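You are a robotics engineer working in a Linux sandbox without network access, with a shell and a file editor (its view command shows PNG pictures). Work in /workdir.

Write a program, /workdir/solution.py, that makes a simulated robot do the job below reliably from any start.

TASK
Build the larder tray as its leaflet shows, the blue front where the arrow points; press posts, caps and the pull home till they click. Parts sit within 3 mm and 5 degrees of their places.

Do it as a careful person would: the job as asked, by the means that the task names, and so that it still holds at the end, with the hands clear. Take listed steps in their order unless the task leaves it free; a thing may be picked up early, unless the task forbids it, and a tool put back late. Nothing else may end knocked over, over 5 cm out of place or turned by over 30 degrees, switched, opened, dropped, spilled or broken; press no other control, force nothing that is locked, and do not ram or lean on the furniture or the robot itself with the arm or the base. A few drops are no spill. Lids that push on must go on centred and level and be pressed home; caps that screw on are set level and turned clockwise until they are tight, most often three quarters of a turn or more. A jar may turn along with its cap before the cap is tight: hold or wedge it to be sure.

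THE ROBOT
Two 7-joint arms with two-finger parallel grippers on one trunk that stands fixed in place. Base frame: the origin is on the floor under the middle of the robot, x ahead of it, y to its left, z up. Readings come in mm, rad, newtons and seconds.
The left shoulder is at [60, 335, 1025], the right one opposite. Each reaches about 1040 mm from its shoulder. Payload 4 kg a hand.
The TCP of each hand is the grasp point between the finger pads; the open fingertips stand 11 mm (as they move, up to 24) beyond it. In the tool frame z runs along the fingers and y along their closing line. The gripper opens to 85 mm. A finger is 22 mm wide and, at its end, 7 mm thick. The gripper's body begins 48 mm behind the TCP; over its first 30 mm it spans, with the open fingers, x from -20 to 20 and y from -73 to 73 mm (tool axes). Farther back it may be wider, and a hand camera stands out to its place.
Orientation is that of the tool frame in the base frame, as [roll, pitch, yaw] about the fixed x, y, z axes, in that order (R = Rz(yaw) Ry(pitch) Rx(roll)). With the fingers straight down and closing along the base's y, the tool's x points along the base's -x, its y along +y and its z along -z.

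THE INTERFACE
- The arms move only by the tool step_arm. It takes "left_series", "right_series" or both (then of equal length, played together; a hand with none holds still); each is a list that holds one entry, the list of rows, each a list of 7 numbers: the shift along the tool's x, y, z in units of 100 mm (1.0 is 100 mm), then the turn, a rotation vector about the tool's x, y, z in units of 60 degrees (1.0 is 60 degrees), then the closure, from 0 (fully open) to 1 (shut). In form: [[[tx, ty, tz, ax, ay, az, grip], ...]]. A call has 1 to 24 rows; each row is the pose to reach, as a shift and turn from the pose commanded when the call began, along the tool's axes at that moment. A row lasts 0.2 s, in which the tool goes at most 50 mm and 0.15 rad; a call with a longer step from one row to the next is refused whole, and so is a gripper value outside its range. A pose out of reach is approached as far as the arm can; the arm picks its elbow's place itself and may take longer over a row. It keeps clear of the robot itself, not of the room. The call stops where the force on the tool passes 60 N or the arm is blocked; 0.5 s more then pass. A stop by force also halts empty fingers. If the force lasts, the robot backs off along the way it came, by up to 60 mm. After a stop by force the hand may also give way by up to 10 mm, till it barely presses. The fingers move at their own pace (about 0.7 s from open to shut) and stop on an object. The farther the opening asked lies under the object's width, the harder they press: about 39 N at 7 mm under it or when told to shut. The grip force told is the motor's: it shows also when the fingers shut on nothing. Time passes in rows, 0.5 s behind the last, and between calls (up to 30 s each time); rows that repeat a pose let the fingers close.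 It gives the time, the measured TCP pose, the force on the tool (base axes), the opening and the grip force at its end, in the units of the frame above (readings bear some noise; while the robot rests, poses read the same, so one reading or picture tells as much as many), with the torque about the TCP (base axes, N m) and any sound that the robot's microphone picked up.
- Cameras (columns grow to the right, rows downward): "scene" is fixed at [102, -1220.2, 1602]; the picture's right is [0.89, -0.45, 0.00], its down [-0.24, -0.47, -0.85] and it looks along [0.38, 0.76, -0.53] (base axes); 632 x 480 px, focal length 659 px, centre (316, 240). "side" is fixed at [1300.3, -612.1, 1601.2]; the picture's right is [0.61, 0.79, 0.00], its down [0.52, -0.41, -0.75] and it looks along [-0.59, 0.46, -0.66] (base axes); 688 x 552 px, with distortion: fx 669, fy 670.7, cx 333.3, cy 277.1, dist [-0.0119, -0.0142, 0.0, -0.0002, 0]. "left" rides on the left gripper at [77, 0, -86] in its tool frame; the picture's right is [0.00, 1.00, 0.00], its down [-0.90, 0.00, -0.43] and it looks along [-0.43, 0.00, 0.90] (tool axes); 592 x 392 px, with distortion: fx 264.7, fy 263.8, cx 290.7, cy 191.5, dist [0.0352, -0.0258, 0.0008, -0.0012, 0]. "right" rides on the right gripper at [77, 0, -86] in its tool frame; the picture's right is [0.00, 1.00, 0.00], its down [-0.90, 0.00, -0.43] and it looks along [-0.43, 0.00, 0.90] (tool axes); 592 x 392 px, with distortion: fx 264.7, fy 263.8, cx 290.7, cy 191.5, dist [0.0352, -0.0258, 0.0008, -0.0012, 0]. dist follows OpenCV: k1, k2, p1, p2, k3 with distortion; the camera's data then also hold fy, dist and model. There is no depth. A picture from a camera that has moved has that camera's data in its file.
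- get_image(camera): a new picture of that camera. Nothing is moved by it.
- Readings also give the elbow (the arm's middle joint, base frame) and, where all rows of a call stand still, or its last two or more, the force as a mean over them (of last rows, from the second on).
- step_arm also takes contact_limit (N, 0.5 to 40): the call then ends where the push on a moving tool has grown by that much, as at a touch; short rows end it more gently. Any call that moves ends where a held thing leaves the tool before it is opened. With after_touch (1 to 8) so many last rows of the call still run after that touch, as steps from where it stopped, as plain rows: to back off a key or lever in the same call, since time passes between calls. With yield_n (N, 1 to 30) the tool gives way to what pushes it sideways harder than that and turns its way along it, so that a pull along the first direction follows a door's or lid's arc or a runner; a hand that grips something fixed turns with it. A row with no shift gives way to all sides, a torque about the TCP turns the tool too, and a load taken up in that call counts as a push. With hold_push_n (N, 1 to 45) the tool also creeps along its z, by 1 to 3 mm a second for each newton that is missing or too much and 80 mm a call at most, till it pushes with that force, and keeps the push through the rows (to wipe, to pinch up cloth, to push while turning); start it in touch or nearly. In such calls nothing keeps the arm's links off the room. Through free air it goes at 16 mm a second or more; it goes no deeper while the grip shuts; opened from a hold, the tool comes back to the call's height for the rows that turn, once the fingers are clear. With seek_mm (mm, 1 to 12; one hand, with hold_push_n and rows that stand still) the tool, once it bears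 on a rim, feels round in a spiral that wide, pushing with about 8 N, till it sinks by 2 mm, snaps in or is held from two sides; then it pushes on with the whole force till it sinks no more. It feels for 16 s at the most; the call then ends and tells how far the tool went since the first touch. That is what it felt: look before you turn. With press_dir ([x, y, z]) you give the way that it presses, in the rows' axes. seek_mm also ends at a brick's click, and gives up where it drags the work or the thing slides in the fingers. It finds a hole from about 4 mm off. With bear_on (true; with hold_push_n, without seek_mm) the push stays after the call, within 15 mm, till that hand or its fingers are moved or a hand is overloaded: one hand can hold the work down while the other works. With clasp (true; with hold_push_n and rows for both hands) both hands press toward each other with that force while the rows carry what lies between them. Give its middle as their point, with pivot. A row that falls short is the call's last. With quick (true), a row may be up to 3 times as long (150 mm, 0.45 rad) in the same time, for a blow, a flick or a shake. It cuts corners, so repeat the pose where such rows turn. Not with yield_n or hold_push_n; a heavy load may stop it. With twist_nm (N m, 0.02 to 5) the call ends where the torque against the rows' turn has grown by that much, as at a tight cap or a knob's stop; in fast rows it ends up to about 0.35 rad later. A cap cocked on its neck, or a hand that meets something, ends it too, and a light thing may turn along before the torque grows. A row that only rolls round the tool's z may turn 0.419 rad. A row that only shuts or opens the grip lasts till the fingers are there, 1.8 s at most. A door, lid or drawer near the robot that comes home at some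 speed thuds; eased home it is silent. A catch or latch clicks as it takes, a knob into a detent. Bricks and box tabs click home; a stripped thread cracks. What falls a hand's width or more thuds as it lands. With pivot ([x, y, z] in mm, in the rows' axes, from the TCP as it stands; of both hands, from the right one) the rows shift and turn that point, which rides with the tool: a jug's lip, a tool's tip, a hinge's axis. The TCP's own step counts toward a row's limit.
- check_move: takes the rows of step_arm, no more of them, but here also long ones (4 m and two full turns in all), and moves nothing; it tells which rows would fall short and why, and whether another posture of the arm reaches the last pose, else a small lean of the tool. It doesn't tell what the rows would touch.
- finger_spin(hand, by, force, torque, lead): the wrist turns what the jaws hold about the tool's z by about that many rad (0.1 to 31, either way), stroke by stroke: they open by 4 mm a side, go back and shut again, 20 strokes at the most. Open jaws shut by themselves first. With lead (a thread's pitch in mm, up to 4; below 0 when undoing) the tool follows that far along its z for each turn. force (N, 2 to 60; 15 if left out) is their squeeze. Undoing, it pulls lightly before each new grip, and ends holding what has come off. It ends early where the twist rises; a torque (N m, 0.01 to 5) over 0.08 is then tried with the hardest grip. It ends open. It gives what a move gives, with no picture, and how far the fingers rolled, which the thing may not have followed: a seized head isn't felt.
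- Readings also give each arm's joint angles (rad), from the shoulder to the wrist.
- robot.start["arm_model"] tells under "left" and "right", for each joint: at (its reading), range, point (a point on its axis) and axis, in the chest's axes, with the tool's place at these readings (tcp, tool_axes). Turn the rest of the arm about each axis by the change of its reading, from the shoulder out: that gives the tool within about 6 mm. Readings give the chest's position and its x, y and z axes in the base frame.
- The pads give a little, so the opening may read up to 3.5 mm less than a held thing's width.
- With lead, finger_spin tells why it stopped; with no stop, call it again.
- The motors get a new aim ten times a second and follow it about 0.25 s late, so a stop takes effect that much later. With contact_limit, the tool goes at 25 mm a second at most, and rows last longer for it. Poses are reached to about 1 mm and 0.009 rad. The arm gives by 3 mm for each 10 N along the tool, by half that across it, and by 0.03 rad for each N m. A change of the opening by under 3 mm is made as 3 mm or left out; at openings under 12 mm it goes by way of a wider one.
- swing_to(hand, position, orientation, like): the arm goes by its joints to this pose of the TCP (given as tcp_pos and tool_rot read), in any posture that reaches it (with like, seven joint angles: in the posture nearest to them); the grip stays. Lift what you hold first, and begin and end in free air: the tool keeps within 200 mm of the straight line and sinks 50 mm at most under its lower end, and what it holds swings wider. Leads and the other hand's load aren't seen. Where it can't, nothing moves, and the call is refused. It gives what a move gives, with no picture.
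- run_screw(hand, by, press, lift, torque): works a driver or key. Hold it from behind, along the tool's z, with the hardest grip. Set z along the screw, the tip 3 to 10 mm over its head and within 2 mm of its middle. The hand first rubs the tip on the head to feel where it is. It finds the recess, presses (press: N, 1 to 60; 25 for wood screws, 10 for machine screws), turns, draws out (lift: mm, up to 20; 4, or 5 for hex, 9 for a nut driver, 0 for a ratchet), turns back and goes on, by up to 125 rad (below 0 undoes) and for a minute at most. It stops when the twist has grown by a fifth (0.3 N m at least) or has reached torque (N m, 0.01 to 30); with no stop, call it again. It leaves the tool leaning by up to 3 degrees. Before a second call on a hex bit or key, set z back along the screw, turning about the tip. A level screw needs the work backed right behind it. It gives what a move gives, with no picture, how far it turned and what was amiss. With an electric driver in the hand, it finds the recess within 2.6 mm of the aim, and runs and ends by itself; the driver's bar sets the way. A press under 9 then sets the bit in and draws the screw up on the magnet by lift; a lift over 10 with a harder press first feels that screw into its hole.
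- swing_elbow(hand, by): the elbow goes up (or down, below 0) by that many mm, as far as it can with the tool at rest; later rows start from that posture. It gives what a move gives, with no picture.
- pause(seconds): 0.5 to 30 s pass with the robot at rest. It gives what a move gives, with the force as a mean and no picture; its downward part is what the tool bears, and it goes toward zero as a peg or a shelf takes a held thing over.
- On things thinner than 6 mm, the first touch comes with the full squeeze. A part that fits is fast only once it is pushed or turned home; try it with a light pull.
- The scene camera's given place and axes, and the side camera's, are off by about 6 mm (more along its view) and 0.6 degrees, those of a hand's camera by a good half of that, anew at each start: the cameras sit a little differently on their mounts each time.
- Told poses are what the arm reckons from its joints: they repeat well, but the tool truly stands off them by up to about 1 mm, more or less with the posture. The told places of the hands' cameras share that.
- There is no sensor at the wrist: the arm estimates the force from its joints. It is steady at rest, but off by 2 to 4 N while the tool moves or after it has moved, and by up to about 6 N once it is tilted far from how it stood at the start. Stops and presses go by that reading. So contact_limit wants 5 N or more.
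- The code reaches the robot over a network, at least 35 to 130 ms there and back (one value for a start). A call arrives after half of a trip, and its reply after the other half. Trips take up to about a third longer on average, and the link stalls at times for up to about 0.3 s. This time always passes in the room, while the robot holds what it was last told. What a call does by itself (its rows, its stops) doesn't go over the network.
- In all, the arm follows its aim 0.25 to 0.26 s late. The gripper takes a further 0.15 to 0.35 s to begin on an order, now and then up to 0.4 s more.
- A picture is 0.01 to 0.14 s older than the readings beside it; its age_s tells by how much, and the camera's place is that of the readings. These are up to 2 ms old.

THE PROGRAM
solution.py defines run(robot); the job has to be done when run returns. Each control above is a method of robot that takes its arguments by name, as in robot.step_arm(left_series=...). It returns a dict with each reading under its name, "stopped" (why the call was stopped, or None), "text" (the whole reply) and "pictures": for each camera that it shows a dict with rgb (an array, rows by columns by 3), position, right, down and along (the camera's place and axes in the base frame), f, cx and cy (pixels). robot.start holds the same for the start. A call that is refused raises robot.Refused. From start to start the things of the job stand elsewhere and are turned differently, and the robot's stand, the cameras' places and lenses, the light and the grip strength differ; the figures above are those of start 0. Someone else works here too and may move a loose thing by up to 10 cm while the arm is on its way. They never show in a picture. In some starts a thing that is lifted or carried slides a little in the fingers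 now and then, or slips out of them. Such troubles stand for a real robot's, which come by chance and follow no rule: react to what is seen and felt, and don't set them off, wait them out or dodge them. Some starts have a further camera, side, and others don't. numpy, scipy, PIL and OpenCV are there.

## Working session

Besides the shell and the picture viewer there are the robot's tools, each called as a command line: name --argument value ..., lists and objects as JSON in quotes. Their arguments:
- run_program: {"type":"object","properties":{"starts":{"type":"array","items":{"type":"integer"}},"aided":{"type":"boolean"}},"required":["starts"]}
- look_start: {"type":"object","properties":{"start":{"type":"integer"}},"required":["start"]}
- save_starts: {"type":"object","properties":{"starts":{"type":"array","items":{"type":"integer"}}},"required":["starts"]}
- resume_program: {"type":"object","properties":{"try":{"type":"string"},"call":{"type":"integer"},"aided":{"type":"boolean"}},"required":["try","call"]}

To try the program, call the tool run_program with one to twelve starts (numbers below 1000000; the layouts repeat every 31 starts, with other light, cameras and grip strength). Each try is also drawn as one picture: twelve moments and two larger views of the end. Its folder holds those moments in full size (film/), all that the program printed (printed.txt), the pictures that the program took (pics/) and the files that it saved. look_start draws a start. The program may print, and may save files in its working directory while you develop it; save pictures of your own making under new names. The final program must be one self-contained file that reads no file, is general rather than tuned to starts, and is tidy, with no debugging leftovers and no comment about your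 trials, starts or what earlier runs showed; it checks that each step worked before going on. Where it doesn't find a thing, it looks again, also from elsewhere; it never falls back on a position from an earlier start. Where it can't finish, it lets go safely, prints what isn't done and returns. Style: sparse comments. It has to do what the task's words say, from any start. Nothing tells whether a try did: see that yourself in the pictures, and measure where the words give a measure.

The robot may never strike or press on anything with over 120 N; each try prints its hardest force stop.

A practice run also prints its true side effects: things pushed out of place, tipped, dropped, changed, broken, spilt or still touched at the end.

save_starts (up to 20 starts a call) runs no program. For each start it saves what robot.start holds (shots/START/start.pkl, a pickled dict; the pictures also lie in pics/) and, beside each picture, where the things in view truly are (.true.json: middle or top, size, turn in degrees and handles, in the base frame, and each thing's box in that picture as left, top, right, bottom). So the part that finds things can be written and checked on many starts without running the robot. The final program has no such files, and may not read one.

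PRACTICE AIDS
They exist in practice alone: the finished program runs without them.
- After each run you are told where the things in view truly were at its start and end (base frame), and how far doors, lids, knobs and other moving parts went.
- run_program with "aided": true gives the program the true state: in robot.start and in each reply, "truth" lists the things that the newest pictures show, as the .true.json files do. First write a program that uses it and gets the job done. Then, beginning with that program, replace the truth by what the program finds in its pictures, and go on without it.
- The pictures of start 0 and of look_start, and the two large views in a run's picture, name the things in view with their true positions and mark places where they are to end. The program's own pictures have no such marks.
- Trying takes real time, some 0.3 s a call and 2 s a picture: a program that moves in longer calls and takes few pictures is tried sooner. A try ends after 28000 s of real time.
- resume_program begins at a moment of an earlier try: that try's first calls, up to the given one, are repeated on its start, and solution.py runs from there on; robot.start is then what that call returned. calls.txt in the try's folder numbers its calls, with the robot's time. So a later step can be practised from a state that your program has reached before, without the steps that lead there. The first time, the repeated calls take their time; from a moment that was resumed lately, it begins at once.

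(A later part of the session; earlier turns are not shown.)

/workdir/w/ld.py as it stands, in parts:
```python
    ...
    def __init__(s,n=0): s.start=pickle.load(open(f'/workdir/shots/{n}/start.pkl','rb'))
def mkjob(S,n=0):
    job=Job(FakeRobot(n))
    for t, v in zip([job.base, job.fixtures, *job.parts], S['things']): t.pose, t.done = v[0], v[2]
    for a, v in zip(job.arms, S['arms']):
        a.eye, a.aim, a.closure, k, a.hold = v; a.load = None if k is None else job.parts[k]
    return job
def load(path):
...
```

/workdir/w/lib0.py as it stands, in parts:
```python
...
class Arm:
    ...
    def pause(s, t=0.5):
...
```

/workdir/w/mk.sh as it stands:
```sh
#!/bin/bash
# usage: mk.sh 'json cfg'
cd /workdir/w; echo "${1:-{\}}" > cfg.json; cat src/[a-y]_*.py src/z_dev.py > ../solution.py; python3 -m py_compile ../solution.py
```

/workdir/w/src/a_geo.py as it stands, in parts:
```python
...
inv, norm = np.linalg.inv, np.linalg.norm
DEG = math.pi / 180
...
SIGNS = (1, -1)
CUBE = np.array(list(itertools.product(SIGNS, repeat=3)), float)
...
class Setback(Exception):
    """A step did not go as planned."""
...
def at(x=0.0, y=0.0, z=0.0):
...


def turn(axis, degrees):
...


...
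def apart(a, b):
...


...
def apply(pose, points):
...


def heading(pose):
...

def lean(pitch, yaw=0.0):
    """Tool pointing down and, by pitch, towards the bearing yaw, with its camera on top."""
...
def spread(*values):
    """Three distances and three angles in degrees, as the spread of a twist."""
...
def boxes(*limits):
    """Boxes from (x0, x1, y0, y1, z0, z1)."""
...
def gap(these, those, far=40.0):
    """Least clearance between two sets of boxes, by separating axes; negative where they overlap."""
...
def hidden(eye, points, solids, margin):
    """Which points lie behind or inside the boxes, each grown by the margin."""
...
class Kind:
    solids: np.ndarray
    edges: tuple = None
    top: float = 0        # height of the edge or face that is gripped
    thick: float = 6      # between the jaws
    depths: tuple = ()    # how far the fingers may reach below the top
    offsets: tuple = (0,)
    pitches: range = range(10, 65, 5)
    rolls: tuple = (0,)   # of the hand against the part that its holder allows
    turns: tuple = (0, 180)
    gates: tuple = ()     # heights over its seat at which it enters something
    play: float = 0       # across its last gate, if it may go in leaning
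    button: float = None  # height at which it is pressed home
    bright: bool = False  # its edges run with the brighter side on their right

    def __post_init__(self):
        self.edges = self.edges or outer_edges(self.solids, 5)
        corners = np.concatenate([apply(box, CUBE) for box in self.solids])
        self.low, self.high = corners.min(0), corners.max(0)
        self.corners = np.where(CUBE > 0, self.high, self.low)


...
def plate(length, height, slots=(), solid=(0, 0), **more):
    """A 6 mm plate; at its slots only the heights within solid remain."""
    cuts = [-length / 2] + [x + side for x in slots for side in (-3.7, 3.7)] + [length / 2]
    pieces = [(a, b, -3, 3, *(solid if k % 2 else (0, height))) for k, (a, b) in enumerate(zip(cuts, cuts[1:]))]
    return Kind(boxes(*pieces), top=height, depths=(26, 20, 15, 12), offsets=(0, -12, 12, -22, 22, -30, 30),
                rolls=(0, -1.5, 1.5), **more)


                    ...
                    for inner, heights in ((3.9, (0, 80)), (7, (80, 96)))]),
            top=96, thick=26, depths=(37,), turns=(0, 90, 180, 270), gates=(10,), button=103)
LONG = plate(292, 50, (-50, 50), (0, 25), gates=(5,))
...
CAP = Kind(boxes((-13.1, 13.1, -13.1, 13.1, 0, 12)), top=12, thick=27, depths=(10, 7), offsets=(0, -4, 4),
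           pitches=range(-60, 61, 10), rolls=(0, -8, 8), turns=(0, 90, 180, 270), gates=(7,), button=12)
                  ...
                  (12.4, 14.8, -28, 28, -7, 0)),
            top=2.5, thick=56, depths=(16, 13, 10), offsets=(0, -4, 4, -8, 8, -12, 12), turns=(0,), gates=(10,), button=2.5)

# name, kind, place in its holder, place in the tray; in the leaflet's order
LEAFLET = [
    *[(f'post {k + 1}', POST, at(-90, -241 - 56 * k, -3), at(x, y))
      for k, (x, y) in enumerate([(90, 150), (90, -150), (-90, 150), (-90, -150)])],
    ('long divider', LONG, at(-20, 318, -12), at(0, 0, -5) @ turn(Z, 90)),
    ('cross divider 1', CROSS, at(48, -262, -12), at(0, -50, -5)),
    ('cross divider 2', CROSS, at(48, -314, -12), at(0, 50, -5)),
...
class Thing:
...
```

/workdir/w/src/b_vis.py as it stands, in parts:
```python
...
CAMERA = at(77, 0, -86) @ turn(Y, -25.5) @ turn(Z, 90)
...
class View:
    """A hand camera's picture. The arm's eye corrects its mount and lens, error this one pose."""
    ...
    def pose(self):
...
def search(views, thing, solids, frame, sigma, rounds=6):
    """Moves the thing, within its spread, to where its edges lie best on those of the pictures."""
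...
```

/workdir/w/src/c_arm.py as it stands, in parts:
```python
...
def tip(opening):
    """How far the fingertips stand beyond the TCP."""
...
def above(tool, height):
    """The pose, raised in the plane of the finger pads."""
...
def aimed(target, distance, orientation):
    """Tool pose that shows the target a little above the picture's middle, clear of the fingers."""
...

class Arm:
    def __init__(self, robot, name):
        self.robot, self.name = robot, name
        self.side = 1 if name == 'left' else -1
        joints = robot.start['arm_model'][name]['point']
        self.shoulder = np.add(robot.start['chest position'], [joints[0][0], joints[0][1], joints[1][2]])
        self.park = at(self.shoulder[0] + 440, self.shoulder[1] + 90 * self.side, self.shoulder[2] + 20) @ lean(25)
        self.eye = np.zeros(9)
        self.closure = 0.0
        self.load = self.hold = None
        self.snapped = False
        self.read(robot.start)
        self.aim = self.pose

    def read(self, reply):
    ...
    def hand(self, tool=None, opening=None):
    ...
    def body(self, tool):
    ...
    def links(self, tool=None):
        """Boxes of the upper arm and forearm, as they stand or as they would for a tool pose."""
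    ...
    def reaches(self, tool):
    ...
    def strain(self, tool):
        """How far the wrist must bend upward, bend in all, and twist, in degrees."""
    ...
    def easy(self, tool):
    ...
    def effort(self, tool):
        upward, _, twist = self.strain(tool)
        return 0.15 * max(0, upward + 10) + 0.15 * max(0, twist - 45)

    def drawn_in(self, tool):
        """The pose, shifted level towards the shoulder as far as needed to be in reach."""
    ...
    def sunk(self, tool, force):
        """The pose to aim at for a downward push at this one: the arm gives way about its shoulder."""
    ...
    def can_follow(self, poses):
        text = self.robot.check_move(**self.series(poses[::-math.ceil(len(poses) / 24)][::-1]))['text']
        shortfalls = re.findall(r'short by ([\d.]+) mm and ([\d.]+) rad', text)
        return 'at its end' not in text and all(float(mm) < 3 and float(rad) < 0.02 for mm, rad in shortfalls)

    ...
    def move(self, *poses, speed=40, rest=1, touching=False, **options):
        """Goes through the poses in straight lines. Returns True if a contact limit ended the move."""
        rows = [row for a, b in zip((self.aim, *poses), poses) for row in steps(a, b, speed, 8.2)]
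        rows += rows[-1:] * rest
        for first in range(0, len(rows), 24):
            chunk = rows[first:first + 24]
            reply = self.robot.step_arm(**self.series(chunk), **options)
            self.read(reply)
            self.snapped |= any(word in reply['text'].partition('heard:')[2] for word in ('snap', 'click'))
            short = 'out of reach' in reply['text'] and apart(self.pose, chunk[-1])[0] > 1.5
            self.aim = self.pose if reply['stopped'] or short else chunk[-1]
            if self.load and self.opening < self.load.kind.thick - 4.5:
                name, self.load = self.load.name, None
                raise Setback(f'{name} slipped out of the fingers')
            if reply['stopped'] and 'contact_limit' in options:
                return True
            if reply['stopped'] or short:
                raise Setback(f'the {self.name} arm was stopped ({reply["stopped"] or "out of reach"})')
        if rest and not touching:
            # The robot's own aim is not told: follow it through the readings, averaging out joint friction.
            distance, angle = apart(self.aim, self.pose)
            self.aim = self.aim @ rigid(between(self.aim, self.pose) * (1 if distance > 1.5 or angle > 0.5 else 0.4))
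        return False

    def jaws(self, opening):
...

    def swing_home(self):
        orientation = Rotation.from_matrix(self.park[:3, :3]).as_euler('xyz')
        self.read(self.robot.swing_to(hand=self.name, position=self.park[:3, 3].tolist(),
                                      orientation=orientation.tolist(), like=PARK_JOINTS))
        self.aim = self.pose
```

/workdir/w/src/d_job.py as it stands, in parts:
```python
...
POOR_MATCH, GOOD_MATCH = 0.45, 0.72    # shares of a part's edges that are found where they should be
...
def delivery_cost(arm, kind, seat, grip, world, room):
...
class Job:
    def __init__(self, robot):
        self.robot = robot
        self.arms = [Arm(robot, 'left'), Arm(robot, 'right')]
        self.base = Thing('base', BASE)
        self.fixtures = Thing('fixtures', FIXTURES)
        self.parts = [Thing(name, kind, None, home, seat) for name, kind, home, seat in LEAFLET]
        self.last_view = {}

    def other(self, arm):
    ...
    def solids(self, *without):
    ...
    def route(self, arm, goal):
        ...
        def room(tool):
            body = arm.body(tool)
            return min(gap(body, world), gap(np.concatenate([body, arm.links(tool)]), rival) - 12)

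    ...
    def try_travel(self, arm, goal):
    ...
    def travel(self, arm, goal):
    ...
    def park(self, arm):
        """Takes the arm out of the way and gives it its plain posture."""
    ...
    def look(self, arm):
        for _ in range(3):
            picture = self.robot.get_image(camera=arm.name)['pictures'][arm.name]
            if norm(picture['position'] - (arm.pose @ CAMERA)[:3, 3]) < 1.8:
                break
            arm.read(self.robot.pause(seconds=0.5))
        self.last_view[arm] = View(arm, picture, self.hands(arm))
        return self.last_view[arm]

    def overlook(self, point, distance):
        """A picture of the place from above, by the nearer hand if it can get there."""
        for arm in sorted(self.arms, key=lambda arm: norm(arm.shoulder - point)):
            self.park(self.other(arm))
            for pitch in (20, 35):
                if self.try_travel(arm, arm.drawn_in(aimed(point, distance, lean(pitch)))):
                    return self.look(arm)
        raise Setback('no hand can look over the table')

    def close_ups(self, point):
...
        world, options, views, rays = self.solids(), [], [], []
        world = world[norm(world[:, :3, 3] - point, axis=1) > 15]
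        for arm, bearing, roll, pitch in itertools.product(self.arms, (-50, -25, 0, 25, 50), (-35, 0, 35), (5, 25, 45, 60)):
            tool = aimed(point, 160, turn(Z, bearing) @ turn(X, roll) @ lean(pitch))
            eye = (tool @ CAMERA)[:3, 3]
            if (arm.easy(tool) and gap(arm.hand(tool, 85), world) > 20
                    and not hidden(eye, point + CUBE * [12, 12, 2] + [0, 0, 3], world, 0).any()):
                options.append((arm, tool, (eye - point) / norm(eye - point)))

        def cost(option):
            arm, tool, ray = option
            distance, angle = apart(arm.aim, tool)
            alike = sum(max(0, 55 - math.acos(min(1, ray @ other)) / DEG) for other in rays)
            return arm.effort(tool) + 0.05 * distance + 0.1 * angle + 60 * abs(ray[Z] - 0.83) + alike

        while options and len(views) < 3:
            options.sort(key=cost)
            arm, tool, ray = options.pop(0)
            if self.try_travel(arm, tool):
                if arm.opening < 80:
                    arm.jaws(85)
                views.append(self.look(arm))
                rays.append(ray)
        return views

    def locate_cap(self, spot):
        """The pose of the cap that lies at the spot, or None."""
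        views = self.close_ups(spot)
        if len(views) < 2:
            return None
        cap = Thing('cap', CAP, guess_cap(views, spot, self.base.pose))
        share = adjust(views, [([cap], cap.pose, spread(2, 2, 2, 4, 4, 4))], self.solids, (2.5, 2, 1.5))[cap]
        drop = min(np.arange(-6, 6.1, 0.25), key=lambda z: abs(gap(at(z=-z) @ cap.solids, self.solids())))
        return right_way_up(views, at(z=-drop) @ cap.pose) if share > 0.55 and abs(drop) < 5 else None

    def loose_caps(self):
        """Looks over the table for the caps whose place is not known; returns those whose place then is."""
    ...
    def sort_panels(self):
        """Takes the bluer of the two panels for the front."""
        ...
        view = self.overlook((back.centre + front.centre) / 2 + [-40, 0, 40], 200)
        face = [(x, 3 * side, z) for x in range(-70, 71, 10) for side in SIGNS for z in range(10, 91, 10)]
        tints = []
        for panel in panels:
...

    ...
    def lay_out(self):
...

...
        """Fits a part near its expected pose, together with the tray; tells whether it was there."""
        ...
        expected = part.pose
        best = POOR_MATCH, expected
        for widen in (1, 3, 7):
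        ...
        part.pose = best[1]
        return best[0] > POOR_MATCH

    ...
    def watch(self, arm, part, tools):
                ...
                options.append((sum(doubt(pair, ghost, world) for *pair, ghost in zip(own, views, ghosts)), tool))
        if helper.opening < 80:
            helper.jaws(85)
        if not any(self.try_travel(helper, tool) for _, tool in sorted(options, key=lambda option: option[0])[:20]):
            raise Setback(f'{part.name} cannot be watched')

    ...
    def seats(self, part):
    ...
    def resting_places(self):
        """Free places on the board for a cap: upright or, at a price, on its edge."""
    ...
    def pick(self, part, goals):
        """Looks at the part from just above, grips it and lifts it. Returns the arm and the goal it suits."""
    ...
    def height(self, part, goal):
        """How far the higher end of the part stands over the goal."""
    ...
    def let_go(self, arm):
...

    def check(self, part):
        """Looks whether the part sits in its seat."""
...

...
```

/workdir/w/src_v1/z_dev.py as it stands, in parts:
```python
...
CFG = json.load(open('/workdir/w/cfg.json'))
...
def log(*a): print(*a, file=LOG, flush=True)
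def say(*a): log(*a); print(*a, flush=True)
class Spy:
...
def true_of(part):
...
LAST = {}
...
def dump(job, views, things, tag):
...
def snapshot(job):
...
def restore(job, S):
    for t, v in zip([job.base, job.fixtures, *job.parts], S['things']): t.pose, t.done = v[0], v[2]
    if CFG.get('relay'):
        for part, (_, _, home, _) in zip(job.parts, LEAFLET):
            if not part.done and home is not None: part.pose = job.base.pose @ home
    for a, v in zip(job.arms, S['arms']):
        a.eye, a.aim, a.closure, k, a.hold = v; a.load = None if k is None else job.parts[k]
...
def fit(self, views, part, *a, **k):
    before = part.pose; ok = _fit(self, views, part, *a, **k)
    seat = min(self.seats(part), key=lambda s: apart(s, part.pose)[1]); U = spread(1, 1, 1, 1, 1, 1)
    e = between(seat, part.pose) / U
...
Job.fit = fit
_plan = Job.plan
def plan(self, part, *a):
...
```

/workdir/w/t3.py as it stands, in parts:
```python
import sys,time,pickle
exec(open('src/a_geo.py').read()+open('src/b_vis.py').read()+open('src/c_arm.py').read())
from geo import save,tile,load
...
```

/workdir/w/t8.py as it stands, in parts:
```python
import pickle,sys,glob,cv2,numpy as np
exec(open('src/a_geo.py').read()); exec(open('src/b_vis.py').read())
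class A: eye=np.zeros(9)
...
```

```bash
cd /workdir/w; python3 - <<'E'
s=open('src/c_arm.py').read()
s=s.replace('''class Arm:
    def __init__(self, robot, name):
        self.robot, self.name = robot, name
''','''class Link:
    """Calls the robot's controls and listens for clicks."""

    def __init__(self, robot):
        self.robot, self.start, self.clicked = robot, robot.start, False

    def __call__(self, control, **arguments):
        try:
            reply = getattr(self.robot, control)(**arguments)
        except self.robot.Refused as refusal:
            raise Setback(f'{control} was refused: {refusal}') from None
        self.clicked |= bool(re.search('heard:.*(snap|click)', reply['text']))
        return reply


class Arm:
    def __init__(self, robot, name):
        self.robot, self.name = robot, name
''')
s=s.replace("        self.snapped = False\n","")
s=s.replace("""            self.snapped |= any(word in reply['text'].partition('heard:')[2] for word in ('snap', 'click'))\n""","")
s=s.replace("self.robot.check_move(**","self.robot('check_move', **").replace("self.robot.step_arm(**","self.robot('step_arm', **")
s=s.replace("""self.read(self.robot.swing_to(hand=self.name, position=self.park[:3, 3].tolist(),
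                                      orientation""","""self.read(self.robot('swing_to', hand=self.name, position=self.park[:3, 3].tolist(),
                             orientation""")
s=s.replace("""        return 0.15 * max(0, upward + 10) + 0.15 * max(0, twist - 45)""","""        slant = math.acos(np.clip(-tool[Z, Z], -1, 1)) / DEG
        return 0.15 * max(0, upward + 10) + 0.15 * max(0, twist - 45) + 0.8 * max(0, slant - 52)""")
open('src/c_arm.py','w').write(s)

s=open('src/a_geo.py').read()
s=s.replace("""    gates: tuple = ()     # heights over its seat at which it enters something
""","""    gates: tuple = ()     # heights over its seat at which it enters something
    holder: tuple = ()    # the same for its holder
""")
s=s.replace("rolls=(0, -1.5, 1.5), **more)","rolls=(0, -1.5, 1.5), holder=(14,), **more)")
s=s.replace("gates=(10,), button=103)","gates=(10,), holder=(10,), button=103)")
s=s.replace("turns=(0,), gates=(10,), button=2.5)","turns=(0,),\n            gates=(10,), holder=(10,), button=2.5)")
open('src/a_geo.py','w').write(s)

s=open('src/d_job.py').read()
s=s.replace("""        self.robot = robot
        self.arms = [Arm(robot, 'left'), Arm(robot, 'right')]""","""        self.robot = Link(robot)
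        self.arms = [Arm(self.robot, 'left'), Arm(self.robot, 'right')]""")
s=s.replace("self.robot.get_image(camera","self.robot('get_image', camera").replace("self.robot.pause(seconds","self.robot('pause', seconds")
s=s.replace("""            body = arm.body(tool)
            return min(gap(body, world), gap(np.concatenate([body, arm.links(tool)]), rival) - 12)""","""            body = np.concatenate([arm.body(tool), arm.links(tool)])
            return min(gap(body, world), gap(body, rival) - 12)""")
a=s.index("    def close_ups"); b=s.index("    def locate_cap")
s=s[:a]+'''    def close_ups(self, point):
        """Pictures of a small thing from up to three sides."""
        arm = min(self.arms, key=lambda arm: norm(arm.shoulder - point))
        world, options, views, rays = self.solids(), [], [], []
        for bearing, roll, pitch in itertools.product((-50, -25, 0, 25, 50), (-35, 0, 35), (5, 25, 45, 60)):
            tool = aimed(point, 160, turn(Z, bearing) @ turn(X, roll) @ lean(pitch))
            eye = (tool @ CAMERA)[:3, 3]
            if (arm.easy(tool) and gap(arm.hand(tool, 85), world) > 20
                    and not hidden(eye, point + CUBE * [10, 10, 2] + [0, 0, 4], world, 0).any()):
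                options.append((tool, (eye - point) / norm(eye - point)))

        def cost(option):
            tool, ray = option
            alike = sum(max(0, 55 - math.acos(min(1, ray @ other)) / DEG) for other in rays)
            return arm.effort(tool) + 0.1 * apart(arm.aim, tool)[1] + 60 * abs(ray[Z] - 0.83) + alike

        self.park(self.other(arm))
        while options and len(views) < 3:
            options.sort(key=cost)
            tool, ray = options.pop(0)
            if self.try_travel(arm, tool):
                arm.open_wide()
                views.append(self.look(arm))
                rays.append(ray)
        return views

'''+s[b:]
s=s.replace("""        if helper.opening < 80:
            helper.jaws(85)
""","""        helper.open_wide()
""")
s=s.replace("""aimed(point, distance, lean(pitch)))):
                    return""","""aimed(point, distance, lean(pitch)))):
                    arm.open_wide()
                    return""")
s=s.replace("for side in SIGNS for z in range(10, 91, 10)]","for side in SIGNS for z in range(14, 95, 10)]")
a=s.index("    def check(self"); 
s=s[:a]+'''    def put_back(self, arm):
        """Returns the held part to its holder, a cap to a free place."""
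        part = arm.load
        goals = self.resting_places() if part.kind is CAP else [(0, part.home @ turn(Z, a)) for a in part.kind.turns]

        def cost(option):
            seat, grip = self.base.pose @ option[1], inv(arm.hold)
            return (option[0] + 0.05 * apart(arm.aim, seat @ grip)[1]
                    + delivery_cost(arm, part.kind, seat, grip, self.solids(part), 6))

        self.place(arm, min(goals, key=cost)[1], part.kind.holder)

    def seated(self, part):
        if part.pose is None:
            return False
        distance, angle = min((apart(self.base.pose @ seat, part.pose) for _, seat in self.seats(part)), key=sum)
        return distance < 2.2 and angle < 4 and self.height(part, part.seat) < 2

    def check(self, part):
        """Looks whether the part sits in its seat."""
        if not self.fit([self.look(arm) for arm in self.arms], part, part.pose, spread(1, 1, 2, 1.5, 1, 0.5)):
            raise Setback(f'{part.name} is not in its place')
        if not self.seated(part):
            raise Setback(f'{part.name} does not sit right')

    def press(self, part):
        """Presses on the part with shut fingertips till it clicks."""
        point, world = apply(part.pose, [0, 0, part.kind.button]), self.solids(part)
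        options = [(arm, at(*point) @ lean(pitch, heading(self.base.pose) - arm.side * yaw) @ at(11, 0, -tip(0)))
                   for arm in self.arms for pitch in range(15, 55, 5) for yaw in (0, 45, 90)]
        options = [(arm, tool) for arm, tool in options
                   if arm.easy(at(z=25) @ tool) and arm.reaches(tool) and gap(arm.hand(tool, 0), world) > 1.5]
        if not options:
            raise Setback(f'{part.name} cannot be pressed')
        arm, tool = min(options, key=lambda option: sum(apart(option[0].aim, option[1])))
        self.travel(arm, at(z=25) @ tool)
        arm.jaws(0)
        arm.move(at(z=2) @ tool, speed=8)
        light = arm.sunk(tool, 9)
        arm.move(light, speed=3, touching=True)
        for force in range(17, 53, 5):
            if not self.robot.clicked:
                arm.move(*[arm.sunk(tool, force)] * 2, light, speed=49, touching=True)
        arm.move(at(z=1) @ tool, at(z=40) @ tool, speed=10)
        if not self.robot.clicked:
            raise Setback(f'{part.name} did not click')

    # -------- the steps

    def regrip(self, cap):
        """Sets a cap down in a better place or position."""
        self.place(*self.pick(cap, self.resting_places()), gates=())
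        spot, cap.pose = cap.centre, None
        cap.pose = self.locate_cap(spot)

    def clear_caps(self):
        """Moves the caps that no hand could take once the tray stands."""
        tray = self.base.pose @ boxes((-104, 104, -164, 164, 0, 110))
        world = np.concatenate([self.fixtures.solids, tray])
        for cap in self.loose_caps():
            if not self.plan(cap, self.resting_places(), world).arm:
                self.persist(cap, self.regrip, 1)

    def choose_cap(self, part):
        """The caps are all alike: lets the one that is easiest to bring to this seat be the part."""
        for _ in range(4):
            costs = {cap: self.plan(cap, self.seats(part)).cost for cap in self.loose_caps()}
            if not costs:
                raise Setback(f'{part.name} was not found')
            cap = min(costs, key=costs.get)
            if costs[cap] < math.inf:
                part.pose, cap.pose = cap.pose, part.pose
                return
            self.regrip(max(costs, key=lambda cap: cap.pose[Z, Z]))
        raise Setback(f'{part.name} cannot be brought to its post')

    def mount(self, part):
        if not self.seated(part):
            if part.kind is CAP:
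                self.choose_cap(part)
            arm, part.seat = self.pick(part, self.seats(part))
            self.robot.clicked = False
            self.place(arm, part.seat, part.kind.gates)
            self.check(part)
        if part.kind.button:
            if not self.robot.clicked:
                self.press(part)
            part.pose = self.base.pose @ part.seat
        part.done = True

    def find_again(self, part):
        """Looks for the part where it was last, in its seat and in its holder."""
        places = [part.pose] + [self.base.pose @ place for place in (part.seat, part.home) if place is not None]
        for place in places if part.pose is not None else ():
            part.pose = place
            views = [self.overlook(part.centre + [0, 40 * side, 0], 200) for side in SIGNS]
            if self.fit(views, part, part.pose, spread(1.5, 1.5, 2, 1.5, 1, 1), GOOD_MATCH - 0.1):
                return
        part.pose = None
        if part.kind is not CAP:
            raise Setback(f'{part.name} is lost')

    def recover(self, part):
        for arm in self.arms:
            arm.move(arm.drawn_in(above(arm.aim, 30)), speed=10, contact_limit=15)
            if arm.load:
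                self.put_back(arm)
        for cap in self.parts:
            if cap.kind is CAP and not cap.done and cap is not part:
                cap.pose = None
        self.find_again(part)

    def persist(self, part, step, tries):
        """Tries a step, and after a setback puts things in order for the next try. Tells whether it worked."""
        for _ in range(tries):
            try:
                step(part)
                return True
            except Setback as setback:
                print(f'Setback: {setback}')
                self.recover(part)
        return False

    def build(self):
        self.calibrate()
        self.sort_panels()
        self.clear_caps()
        for part in self.parts:
            if not self.persist(part, self.mount, 4) and not self.seated(part):
                raise Setback(f'{part.name} could not be mounted')

    def withdraw(self, arm):
        """Sets down what the hand still holds and takes it clear of the work."""
        if arm.load:
            over = at(*apply(self.base.pose, [-40, 510 * arm.side, 120]) - arm.load.centre) @ arm.aim
            self.travel(arm, arm.drawn_in(over))
            arm.move(arm.drawn_in(at(z=-160) @ arm.aim), speed=10, contact_limit=6)
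            self.let_go(arm)
        self.park(arm)


def run(robot):
    job = Job(robot)
    for step in (job.build, *(functools.partial(job.withdraw, arm) for arm in job.arms)):
        try:
            step()
        except Setback as setback:
            print(f'Stopped: {setback}')
    missing = [part.name for part in job.parts if not part.done]
    print(f'Not done: {", ".join(missing)}' if missing else 'The tray is built.')
'''
s=s.replace("def fit(self, views, part, frame, sigma):","def fit(self, views, part, frame, sigma, enough=POOR_MATCH):")
s=s.replace("best = POOR_MATCH, expected","best = enough, expected").replace("return best[0] > POOR_MATCH","return best[0] > enough")
open('src/d_job.py','w').write(s)

s=open('src/c_arm.py').read()
s=s.replace("""    def swing_home(self):""","""    def open_wide(self):
        if self.opening < 80 and not self.load:
            self.jaws(85)

    def swing_home(self):""")
open('src/c_arm.py','w').write(s)

s=open('src/z_dev.py').read()
s=s.replace("seat = min(self.seats(part), key=lambda s: apart(s, part.pose)[1])","seat = min((self.base.pose @ g for _, g in self.seats(part)), key=lambda s: apart(s, part.pose)[1])")
a=s.index("_plan = Job.plan")
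s=s[:a]+'''_pick = Job.pick
_plan = Job.plan
def plan(self, part, *a):
    t = time.time(); P = _plan(self, part, *a)
    if P.arm:
        tool = part.pose @ P.approach
        log(f'  plan {part.name}: {P.arm.name} cost {P.cost:.0f} pitch {math.acos(-P.grip[2, 2]) / DEG:.0f} dir {tool[:3, 2]} tcp {P.grip[:3, 3]} roll {apart(P.grip, P.approach)[1]:.0f} strain {np.array(P.arm.strain(tool)).round()} goal {P.goal[:3, 3]} ({time.time() - t:.1f}s)')
    else: log(f'  plan {part.name}: none')
    return P
Job.plan = plan
_locate = Job.locate_cap
def locate_cap(self, spot):
    n = SPY.n; pose = _locate(self, spot); B = inv(self.base.pose); q = [v for k, v in LAST.items() if k.name == 'cap'][-1:]
    (say if pose is None else log)(f'  cap[{n}-{SPY.n}] spot {apply(B, spot).round()} q {np.array(q)}', None if pose is None else f'{apply(B @ pose, [0, 0, 6])} up {pose[:3, 2]} {true_of(Thing("c", CAP, pose))}')
    return pose
Job.locate_cap = locate_cap
def keep(job, tag):
    pickle.dump(snapshot(job), open(f's{SPY.n:04d}.pkl', 'wb')); log(f'== {tag} call {SPY.n} t={SPY.t} real={time.time() - T0:.0f}')
_mount = Job.mount
class Halt(BaseException): pass
def mount(self, part):
    if part.done or part.name in CFG.get('skip', []): part.done = part.done or None; return
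    keep(self, part.name)
    if part.name == CFG.get('stop'): raise Halt
    _mount(self, part)
Job.mount = mount
_recover = Job.recover
def recover(self, part):
    keep(self, 'setback'); say('  at call', SPY.n); log(traceback.format_exc())
    if CFG.get('halt'): raise Halt
    _recover(self, part)
Job.recover = recover
_calibrate = Job.calibrate
def calibrate(job):
    if SPY.start['t'] > 0:
        restore(job, pickle.load(open(CFG['state'], 'rb'))); SPY.n = CFG.get('n') or int(CFG['state'][-8:-4])
        P = pickle.load(open('/workdir/shots/0/start.pkl', 'rb'))['pictures']
        for a in job.arms: job.last_view[a] = View(a, P[a.name], None)
        Job.sort_panels = Job.clear_caps = lambda s: None
    else:
        _calibrate(job); log(job.base.pose[:3, 3], heading(job.base.pose), [a.eye[:3] for a in job.arms])
Job.calibrate = calibrate
_run = run
def run(robot):
    global SPY, T0
    T0 = time.time(); SPY = Spy(robot)
    try: _run(SPY)
    except Halt: say('halted')
    say('end', SPY.n, round(time.time() - T0))
'''
s=s.replace("""    if CFG.get('relay'):
        for part, (_, _, home, _) in zip(job.parts, LEAFLET):
            if not part.done and home is not None: part.pose = job.base.pose @ home
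""","""    for t, v in zip(job.parts, S['things'][2:]): t.seat = v[1]
    if CFG.get('relay'): job.lay_out()
""")
open('src/z_dev.py','w').write(s)
E
sed -i 's/^def mkjob/def mkjob/' ld.py; python3 t13.py 5 20 | cut -c1-250 | sed 's/  */ /g'; ls ../runs/01[0-4]*/s*.pkl | tr '\n' ' '; grep '==' ../runs/01[34]*/log.txt
```

```text
start 5
[inf inf 8. 10.] cap 1 left cost 8 pitch 20 dir [ 3.1 0.4 -9.5]->[ 3.4 -0. -9.4] tcp [ 5. -0. 28.3] roll 0/0.0 h 0 strain [-49. 53. 40.] [-64. 65. 16.] room 2.8 5.0 goal [ 90. 150. 96.] [0. 0. 1.] 0.2s
[inf inf 10.] cap 2 right cost 10 pitch 20 dir [ 2.8 -2.2 -9.3]->[ 3.4 -0. -9.4] tcp [ 0. 5. 28.3] roll 0/0.0 h 0 strain [-15. 22. 39.] [-53. 53. 7.] room 2.2 5.0 goal [ 90. -150. 96.] [0. 0. 1.] 0.2s
[inf 45.] cap 3 left cost 45 pitch 20 dir [ 9.4 0.1 -3.4]->[ 0. 3.4 -9.4] tcp [ 9. 0. 28.3] roll 0/0.0 h 0 strain [-1. 66. 53.] [-73. 92. 72.] room 3.7 5.0 goal [-90. 150. 96.] [0. 0. 1.] 0.3s
relay cap 4 right cost 95 pitch 140 dir [ 6.4 0.3 -7.7]->[ 0. 7.7 -6.4] tcp [ -0. 11.8 -15.4] roll 0/0.0 h 0 strain [31. 42. 39.] [-51. 85. 76.] room 2.4 1.6 goal [-150. -366. -2.9] [0. 1. 0.] 1.1s
[43.] cap 4 right cost 43 pitch 50 dir [-0. -6.4 -7.7]->[ 0. 7.7 -6.4] tcp [ 0. 14.1 28.8] roll 0/0.0 h 0 strain [-33. 56. 90.] [-39. 77. 78.] room 2.4 6.5 goal [ -90. -150. 96.] [0. 0. 1.] 0.4s
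start 20
[inf 10. 9. 13.] cap 1 left cost 9 pitch 20 dir [ 3.4 -1.2 -9.3]->[ 3.4 0. -9.4] tcp [ 5. -0. 28.3] roll 0/0.0 h 0 strain [-36. 37. 30.] [-64. 65. 16.] room 2.4 5.0 goal [ 90. 150. 96.] [0. 0. 1.] 0.3s
[10. inf 11.] cap 2 right cost 10 pitch 20 dir [ 2.5 2.3 -9.4]->[ 3.4 0. -9.4] tcp [-0. -5. 28.3] roll 0/0.0 h 0 strain [-13. 19. 44.] [-54. 54. 7.] room 2.9 5.0 goal [ 90. -150. 96.] [0. 0. 1.] 0.2s
[41. 11.] cap 3 right cost 11 pitch 20 dir [-0.2 1.2 -9.9]->[ 3.4 0. -9.4] tcp [ 0. 1. 28.3] roll 0/0.0 h 0 strain [-58. 58. 69.] [-51. 54. 33.] room 6.2 5.0 goal [-90. 150. 96.] [0. 0. 1.] 0.2s
[38.] cap 4 left cost 38 pitch 30 dir [ 8.6 -0.1 -5.1]->[ 0. -5. -8.7] tcp [ -0. -10.1 28.3] roll 0/0.0 h 0 strain [ 3. 55. 122.] [-54. 65. 36.] room 2.3 5.0 goal [ -90. -150. 96.] [0. 0. 1.] 0.2s
../runs/010_start0/s0024.pkl ../runs/010_start0/s0057.pkl ../runs/010_start0/s0090.pkl ../runs/010_start0/s0130.pkl ../runs/010_start0/s0165.pkl ../runs/011_start0/s0165.pkl ../runs/011_start0/s0191.pkl ../runs/011_start0/s0226.pkl ../runs/012_start0/s0191.pkl ../runs/012_start0/s0227.pkl ../runs/012_start0/s0236.pkl ../runs/013_start0/s0227.pkl ../runs/014_start0/s0227.pkl ../runs/014_start0/s0257.pkl ../runs/014_start0/s0284.pkl ../runs/014_start0/s0310.pkl ../runs/014_start0/s0337.pkl ../runs/014_start0/s0363.pkl ../runs/014_start0/s0388.pkl ../runs/014_start0/s0412.pkl grep: ../runs/01[34]*/log.txt: No such file or directory
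```

```bash
cd /workdir/w; ./mk.sh '{}'
```

```text
(no output)
```

run_program --starts '[5]' --aided true

```text
start 5: the program ran to its end; ended at 528 s after 405 calls; force stops 0; side effects: none; picture: runs/021_start5/film.png
truly, at the start (base frame, mm): side pane middle [695.0, 340.0, 785.0], turned 0.0 degrees; gallery rail middle [695.0, 185.0, 770.0], turned 0.0 degrees; side pane middle [695.0, 290.0, 785.0], turned 0.0 degrees; gallery rail middle [695.0, 137.0, 770.0], turned 0.0 degrees; front panel middle [763.0, -498.0, 803.0], turned -90.0 degrees; back panel middle [763.0, -446.0, 803.0], turned -90.0 degrees; long divider middle [695.0, 238.0, 781.0], turned 0.0 degrees; cross divider middle [763.0, -394.0, 781.0], turned -90.0 degrees; cross divider middle [763.0, -342.0, 781.0], turned -90.0 degrees; corner post middle [625.0, -321.0, 811.0], turned -90.0 degrees; post cap middle [564.0, -159.0, 758.0], turned -92.0 degrees; corner post middle [625.0, -377.0, 811.0], turned -90.0 degrees; post cap middle [502.0, -497.0, 746.0], turned 2.0 degrees; corner post middle [625.0, -433.0, 811.0], turned -90.0 degrees; post cap middle [570.0, -307.0, 758.0], turned -121.0 degrees; corner post middle [625.0, -489.0, 811.0], turned -90.0 degrees
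truly, at the end (base frame, mm): side pane middle [695.0, 340.0, 785.0], turned 0.0 degrees; gallery rail middle [695.0, 185.0, 770.0], turned 0.0 degrees; side pane middle [695.0, 290.0, 785.0], turned 0.0 degrees; gallery rail middle [695.0, 137.0, 770.0], turned 0.0 degrees; front panel middle [763.0, -498.0, 803.0], turned -90.0 degrees; back panel middle [763.0, -446.0, 803.0], turned -90.0 degrees; long divider middle [715.0, -80.0, 788.0], turned -90.0 degrees; cross divider middle [715.0, -30.0, 788.0], turned -90.0 degrees; cross divider middle [716.0, -130.0, 788.0], turned -90.0 degrees; corner post middle [805.0, 70.0, 814.0], turned -1.0 degrees; post cap middle [564.0, -159.0, 758.0], turned -92.0 degrees; corner post middle [806.0, -230.0, 814.0], turned 0.0 degrees; post cap middle [502.0, -497.0, 746.0], turned 2.0 degrees; corner post middle [625.0, 70.0, 814.0], turned -90.0 degrees; post cap middle [570.0, -307.0, 758.0], turned -121.0 degrees; corner post middle [626.0, -230.0, 814.0], turned -90.0 degrees
Setback: no free way for the right arm
  at call 357
Setback: no free way for the right arm
  at call 369
Setback: no free way for the right arm
  at call 381
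Setback: no free way for the right arm
  at call 393
Stopped: side pane 1 could not be mounted
Not done: side pane 1, side pane 2, back panel, front panel, rail 1, rail 2, cap 1, cap 2, cap 3, cap 4, pull
end 405 788
```

```bash
cd /workdir/runs/021_start5; grep -v '^  File\|^    \|^Traceback\|^$' log.txt | cut -c1-260 | head -120
```

```text
[714.55 -80.74 766.67] -0.12129574268972843 [array([-0.3 , -1.  , -2.38]), array([ 1.18, -3.25, -4.89])]
  cap[43-52] spot [-209. -414.  -12.] q [0.85] [-212.03 -415.49  -21.84] up [-0.01  0.   -1.  ] true[ 0.36 -1.21  1.17] yaw 2.0 tilt 180
  cap[52-61] spot [-201. -154.  -12.] q [0.84] [-199.61 -159.1   -14.83] up [-1.   -0.02  0.02] 
  cap[61-70] spot [-152.  -74.  -12.] q [0.89] [-151.52  -78.87   -9.79] up [0.01 0.   1.  ] true[1.14 0.3  1.12] yaw -92.0 tilt 0
  cap[70-79] spot [-145. -224.  -12.] q [0.81] [-145.24 -226.3    -9.62] up [ 0.01 -0.01  1.  ] true[ 1.17 -0.26  0.95] yaw -121.0 tilt 0
  plan cap 1: right cost 95 pitch 140 dir [ 0.63  0.02 -0.77] tcp [-11.83  -0.   -15.43] roll 0 strain [31. 40. 39.] goal [-150.  -366.    -2.9] (0.6s)
  plan cap 2: left cost 96 pitch 50 dir [ 0.63  0.02 -0.78] tcp [-0.   13.82 25.83] roll 0 strain [-27.  48.  51.] goal [-150.  -306.    -2.9] (0.3s)
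  plan cap 3: left cost 8 pitch 20 dir [ 0.33 -0.02 -0.94] tcp [-4.98  0.   28.29] roll 0 strain [-42.  46.  41.] goal [-150.    0.  -16.] (0.3s)
  plan cap 4: left cost 9 pitch 20 dir [ 0.28 -0.17 -0.94] tcp [ 4.98 -0.   28.29] roll 0 strain [-61.  62.  17.] goal [-150.    0.  -16.] (0.3s)
== post 1 call 79 t=101.0 real=106
  plan post 1: left cost 12 pitch 45 dir [-0.   -0.71 -0.71] tcp [ 0.    4.12 83.77] roll 0 strain [-36.  54.  29.] goal [ 90. 150.   0.] (0.0s)
  fit[85] t=115 post 1 q=0.85/0.00 moved[ 1.14 -0.15 -0.06  0.    0.    0.39]  true[-0.18  0.7   0.89] yaw -90.0 tilt 0
  fit[96] t=130 post 1 q=0.77/0.98 moved[ 0.97  0.29 -0.53  0.01 -0.11  0.1 ] seat[ 0.08  0.62 22.44 -0.2  -0.13  0.19] true[ 0.12 -1.3   1.39] yaw 0.0 tilt 0
  fit[101] t=135 post 1 q=0.73/0.97 moved[ 0.27 -0.43  0.42 -0.13 -0.19  0.16] seat[ 0.27 -0.28  5.85 -0.21 -0.23  0.13] true[ 0.07 -0.44  0.98] yaw 0.0 tilt 0
  fit[106] t=139 post 1 q=0.74/0.97 moved[ 0.06 -0.09  0.77  0.14 -0.27 -0.37] seat[-0.09 -0.11  0.77  0.14 -0.27 -0.39] true[-0.03 -1.2   1.05] yaw 0.0 tilt 0
   [114] heard: snap
== post 2 call 115 t=151.5 real=188
  plan post 2: right cost 11 pitch 20 dir [-0.   -0.34 -0.94] tcp [ 0.    1.9  85.35] roll 0 strain [-53.  61.  85.] goal [  90. -150.    0.] (0.0s)
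  fit[124] t=167 post 2 q=0.77/0.00 moved[-0.63  0.86 -0.23  0.   -0.   -0.12]  true[ 1.71 -0.31  1.05] yaw -90.0 tilt 0
  fit[136] t=186 post 2 q=0.80/0.99 moved[ 0.11 -1.28  1.58  0.03  0.13 -0.29] seat[ 0.65 -2.07 25.76 -0.08  0.1  -0.32] true[0.72 0.07 0.06] yaw 0.0 tilt 0
  fit[141] t=189 post 2 q=0.76/0.96 moved[ 0.12  0.34 -0.42 -0.02 -0.03 -0.05] seat[-0.45 -0.14 23.44 -0.1   0.07 -0.31] true[0.67 0.08 0.38] yaw 0.0 tilt 0
  fit[146] t=194 post 2 q=0.79/0.98 moved[-0.26  0.24 -0.21 -0.08  0.1  -0.11] seat[-0.4  -0.22  9.53 -0.06  0.29 -0.03] true[0.75 0.81 0.3 ] yaw 0.0 tilt 0
  fit[151] t=198 post 2 q=0.80/0.97 moved[ 0.24 -0.41  0.4   0.08 -0.02 -0.08] seat[ 0.16 -0.18  9.72  0.2  -0.12 -0.14] true[0.39 0.64 0.11] yaw 0.0 tilt 0
  fit[154] t=204 post 2 q=0.79/0.98 moved[-0.26 -0.72 -0.07 -0.74 -0.01 -0.09] seat[-0.45 -0.06  5.15 -0.48 -0.24  0.03] true[0.51 0.12 0.68] yaw 0.0 tilt 1
  fit[159] t=209 post 2 q=0.80/0.99 moved[ 0.31 -0.68  0.94 -0.18  0.01  0.19] seat[ 0.21 -0.56  0.94 -0.18  0.01  0.14] true[0.64 0.17 0.88] yaw 0.0 tilt 0
   [168] heard: snap
== post 3 call 169 t=222.0 real=327
  plan post 3: right cost 9 pitch 20 dir [ 0.    0.34 -0.94] tcp [-0.   -1.9  85.35] roll 0 strain [-62.  70.  99.] goal [-90. 150.   0.] (0.0s)
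  fit[175] t=231 post 3 q=0.78/0.91 moved[ 0.12  0.68 -0.24  0.    0.    0.06]  true[ 1.08 -0.13  1.06] yaw -90.0 tilt 0
  fit[186] t=248 post 3 q=0.80/0.98 moved[ 0.47 -0.09  1.17  0.31  0.01 -0.29] seat[ 0.57  1.27 24.24  0.2   0.09 -0.4 ] true[-0.22 -0.08  0.58] yaw -90.0 tilt 0
  fit[191] t=253 post 3 q=0.81/0.95 moved[-0.3   0.28 -0.02 -0.13  0.04  0.1 ] seat[-0.02 -0.39  4.02 -0.27 -0.15 -0.08] true[0.67 0.16 0.81] yaw -90.0 tilt 0
  fit[196] t=258 post 3 q=0.82/0.95 moved[ 0.47 -0.3   0.98  0.08 -0.05 -0.16] seat[ 0.43 -0.3   0.98  0.08 -0.05 -0.15] true[0.1  0.36 0.84] yaw -90.0 tilt 0
   [204] heard: snap
== post 4 call 205 t=269.8 real=414
  plan post 4: right cost 0 pitch 20 dir [ 0.34 -0.   -0.94] tcp [-1.9   0.   85.35] roll 0 strain [-27.  28.  17.] goal [ -90. -150.    0.] (0.0s)
  fit[212] t=283 post 4 q=0.74/0.90 moved[-0.32  0.74 -0.26 -0.    0.    0.17]  true[ 1.63 -0.19  1.09] yaw -90.0 tilt 0
  fit[223] t=300 post 4 q=0.76/0.97 moved[ 0.21 -0.73  1.77 -0.14  0.11 -0.27] seat[-0.26  1.02 24.75 -0.12  0.   -0.12] true[0.22 0.4  1.08] yaw -90.0 tilt 0
  fit[228] t=305 post 4 q=0.79/0.97 moved[ 0.18  0.96 -0.07 -0.01  0.01 -0.11] seat[-0.08  0.28  4.88 -0.13  0.01 -0.18] true[0.42 0.03 0.95] yaw -90.0 tilt 0
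  fit[233] t=310 post 4 q=0.79/0.97 moved[ 0.37 -0.22  0.79  0.03  0.22  0.75] seat[ 0.09 -0.08  0.79  0.03  0.22  0.72] true[0.81 0.66 1.04] yaw -89.0 tilt 0
   [243] heard: snap
== long divider call 244 t=324.5 real=508
  plan long divider: left cost 7 pitch 25 dir [ 0.42 -0.   -0.91] tcp [-4.55  0.   50.8 ] roll 0 strain [-17.  18.   9.] goal [ 0.  0. -5.] (0.2s)
  fit[252] t=337 long divider q=0.91/0.90 moved[ 0.05  0.08 -0.15 -0.    0.   -0.02]  true[-0.28  0.62  1.47] yaw 0.0 tilt 0
  fit[264] t=356 long divider q=0.87/0.86 moved[-0.03  0.79 -0.18  0.76  0.05 -0.16] seat[-1.16  0.63 18.55  0.79  0.07 -0.09] true[-0.78  0.94  1.78] yaw -90.0 tilt 0
  fit[269] t=361 long divider q=0.91/0.87 moved[-0.13 -0.47  0.02 -0.42 -0.06  0.08] seat[ 0.05  0.17 -0.14 -0.58  0.01 -0.04] true[-0.87  1.09  1.46] yaw -90.0 tilt 1
  fit[274] t=365 long divider q=0.93/0.96 moved[-0.14 -0.17 -0.35 -0.53  0.05  0.04] seat[-0.14 -0.22 -0.35 -0.53  0.05  0.05] true[-0.5   0.91  1.68] yaw -90.0 tilt 0
== cross divider 1 call 274 t=365.2 real=568
  plan cross divider 1: right cost 9 pitch 20 dir [ 0.34 -0.   -0.94] tcp [-33.72   0.    50.73] roll 0 strain [-30.  30.   1.] goal [  0. -50.  -5.] (0.2s)
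  fit[280] t=375 cross divider 1 q=0.88/0.93 moved[ 0.08  0.47 -0.2  -0.   -0.    0.06]  true[0.92 0.38 1.52] yaw -90.0 tilt 0
  fit[292] t=391 cross divider 1 q=0.90/0.91 moved[ 0.39 -0.33  0.86 -0.68  0.27 -0.32] seat[ 1.19  0.38 64.   -0.76  0.05 -0.31] true[-0.12  0.72  1.33] yaw -90.0 tilt 0
  fit[297] t=396 cross divider 1 q=0.88/0.91 moved[ 0.09  0.29 -0.45 -0.01 -0.19  0.06] seat[-0.06  0.33 44.35  0.15 -0.14  0.12] true[0.27 0.23 0.98] yaw -90.0 tilt 1
  fit[301] t=400 cross divider 1 q=0.91/0.92 moved[-0.05 -0.06 -0.17 -0.07 -0.06  0.08] seat[ 0.22  0.23 19.77  0.07 -0.2   0.21] true[1.15 0.16 1.55] yaw -90.0 tilt 1
  fit[305] t=404 cross divider 1 q=0.89/0.89 moved[ 0.14  0.35 -0.03  0.22  0.1  -0.04] seat[-0.18  0.07  0.13  0.07  0.24 -0.21] true[0.21 0.31 1.19] yaw -90.0 tilt 1
  fit[310] t=408 cross divider 1 q=0.92/0.91 moved[ 0.03  0.1  -0.02 -0.19  0.12 -0.09] seat[-0.06  0.21 -0.02 -0.19  0.12 -0.1 ] true[0.06 0.16 1.35] yaw -90.0 tilt 0
== cross divider 2 call 310 t=408.4 real=632
  plan cross divider 2: right cost 29 pitch 15 dir [ 0.26 -0.03 -0.97] tcp [18.14  0.   64.45] roll 2 strain [-50.  50.   5.] goal [ 0. 50. -5.] (0.5s)
  fit[316] t=416 cross divider 2 q=0.96/0.86 moved[ 0.05  0.56 -0.01 -0.    0.    0.03]  true[1.06 0.29 1.34] yaw -90.0 tilt 0
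  fit[327] t=432 cross divider 2 q=0.84/0.97 moved[ 0.29 -0.36  0.31 -0.3   0.13  0.2 ] seat[-0.63 -0.2  64.21 -0.22  0.23  0.45] true[0.66 0.76 1.11] yaw -90.0 tilt 1
  fit[332] t=437 cross divider 2 q=0.87/0.98 moved[ 0.03 -0.71 -0.79 -0.3  -0.16  0.12] seat[ 0.44 -0.04 44.39 -0.02 -0.05  0.02] true[0.53 1.72 1.94] yaw -90.0 tilt 1
  fit[336] t=441 cross divider 2 q=0.87/0.98 moved[-0.25  0.41  0.15  0.18 -0.01 -0.03] seat[ 0.56 -0.26 20.04  0.16 -0.06 -0.  ] true[0.48 1.   1.29] yaw -90.0 tilt 1
  fit[340] t=444 cross divider 2 q=0.94/0.91 moved[ 0.32  0.12 -0.3  -0.04  0.16 -0.14] seat[ 0.77 -0.4   3.54  0.01  0.11 -0.07] true[0.19 0.96 1.78] yaw -90.0 tilt 1
  fit[345] t=449 cross divider 2 q=0.94/0.97 moved[ 0.05 -0.25 -0.15 -0.04  0.11 -0.17] seat[ 0.44  0.16  3.92  0.08  0.33 -0.33] true[0.37 1.49 2.4 ] yaw -90.0 tilt 1
  fit[348] t=455 cross divider 2 q=0.91/0.98 moved[ 0.21  0.52  0.06  0.12 -0.17  0.11] seat[-0.01  0.22  0.73  0.09 -0.01  0.24] true[-0.08  0.15  1.6 ] yaw -90.0 tilt 0
  fit[353] t=460 cross divider 2 q=0.94/0.99 moved[ 0.06 -0.04 -0.73  0.5   0.22 -0.31] seat[ 0.08  0.12 -0.73  0.5   0.22 -0.28] true[-0.25  0.6   2.06] yaw -90.0 tilt 0
== side pane 1 call 353 t=459.7 real=722
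  plan side pane 1: right cost 61 pitch 50 dir [ 0.77  0.02 -0.64] tcp [-18.51   0.    56.13] roll 2 strain [-32.  56.  30.] goal [90.  0.  0.] (3.1s)
== setback call 357 t=470.3 real=733
  at call 357
<run_path>.Setback: no free way for the right arm
  fit[367] t=479 side pane 1 q=0.90/0.83 moved[-0.29 -0.02 -1.17  0.28 -0.1   0.01]  true[0.   0.86 2.49] yaw 0.0 tilt 0
== side pane 1 call 367 t=479.4 real=740
  plan side pane 1: right cost 57 pitch 50 dir [ 0.77  0.02 -0.64] tcp [-6.51  0.   56.13] roll 2 strain [-33.  57.  29.] goal [90.  0.  0.] (3.3s)
== setback call 369 t=485.6 real=748
  at call 369
<run_path>.Setback: no free way for the right arm
  fit[379] t=495 side pane 1 q=0.90/0.92 moved[ 0.57  0.09 -0.35  0.01  0.1   0.02]  true[-0.62  0.78  2.84] yaw 0.0 tilt 0
== side pane 1 call 379 t=494.6 real=756
  plan side pane 1: right cost 57 pitch 50 dir [ 0.77  0.02 -0.64] tcp [-6.51  0.   56.13] roll 2 strain [-33.  57.  29.] goal [90.  0.  0.] (3.2s)
== setback call 381 t=500.8 real=763
  at call 381
<run_path>.Setback: no free way for the right arm
  fit[391] t=510 side pane 1 q=0.91/0.81 moved[-0.28  0.12  0.16 -0.01 -0.06 -0.  ]  true[-0.31  0.65  2.68] yaw 0.0 tilt 0
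== side pane 1 call 391 t=509.9 real=771
  plan side pane 1: right cost 57 pitch 50 dir [ 0.77  0.02 -0.64] tcp [-6.51  0.   56.13] roll 2 strain [-33.  57.  29.] goal [90.  0.  0.] (3.1s)
== setback call 393 t=516.0 real=778
  at call 393
<run_path>.Setback: no free way for the right arm
  fit[403] t=525 side pane 1 q=0.92/0.81 moved[ 0.04 -0.2  -0.13 -0.02  0.02  0.  ]  true[-0.35  0.84  2.81] yaw 0.0 tilt 0
end 405 788
```

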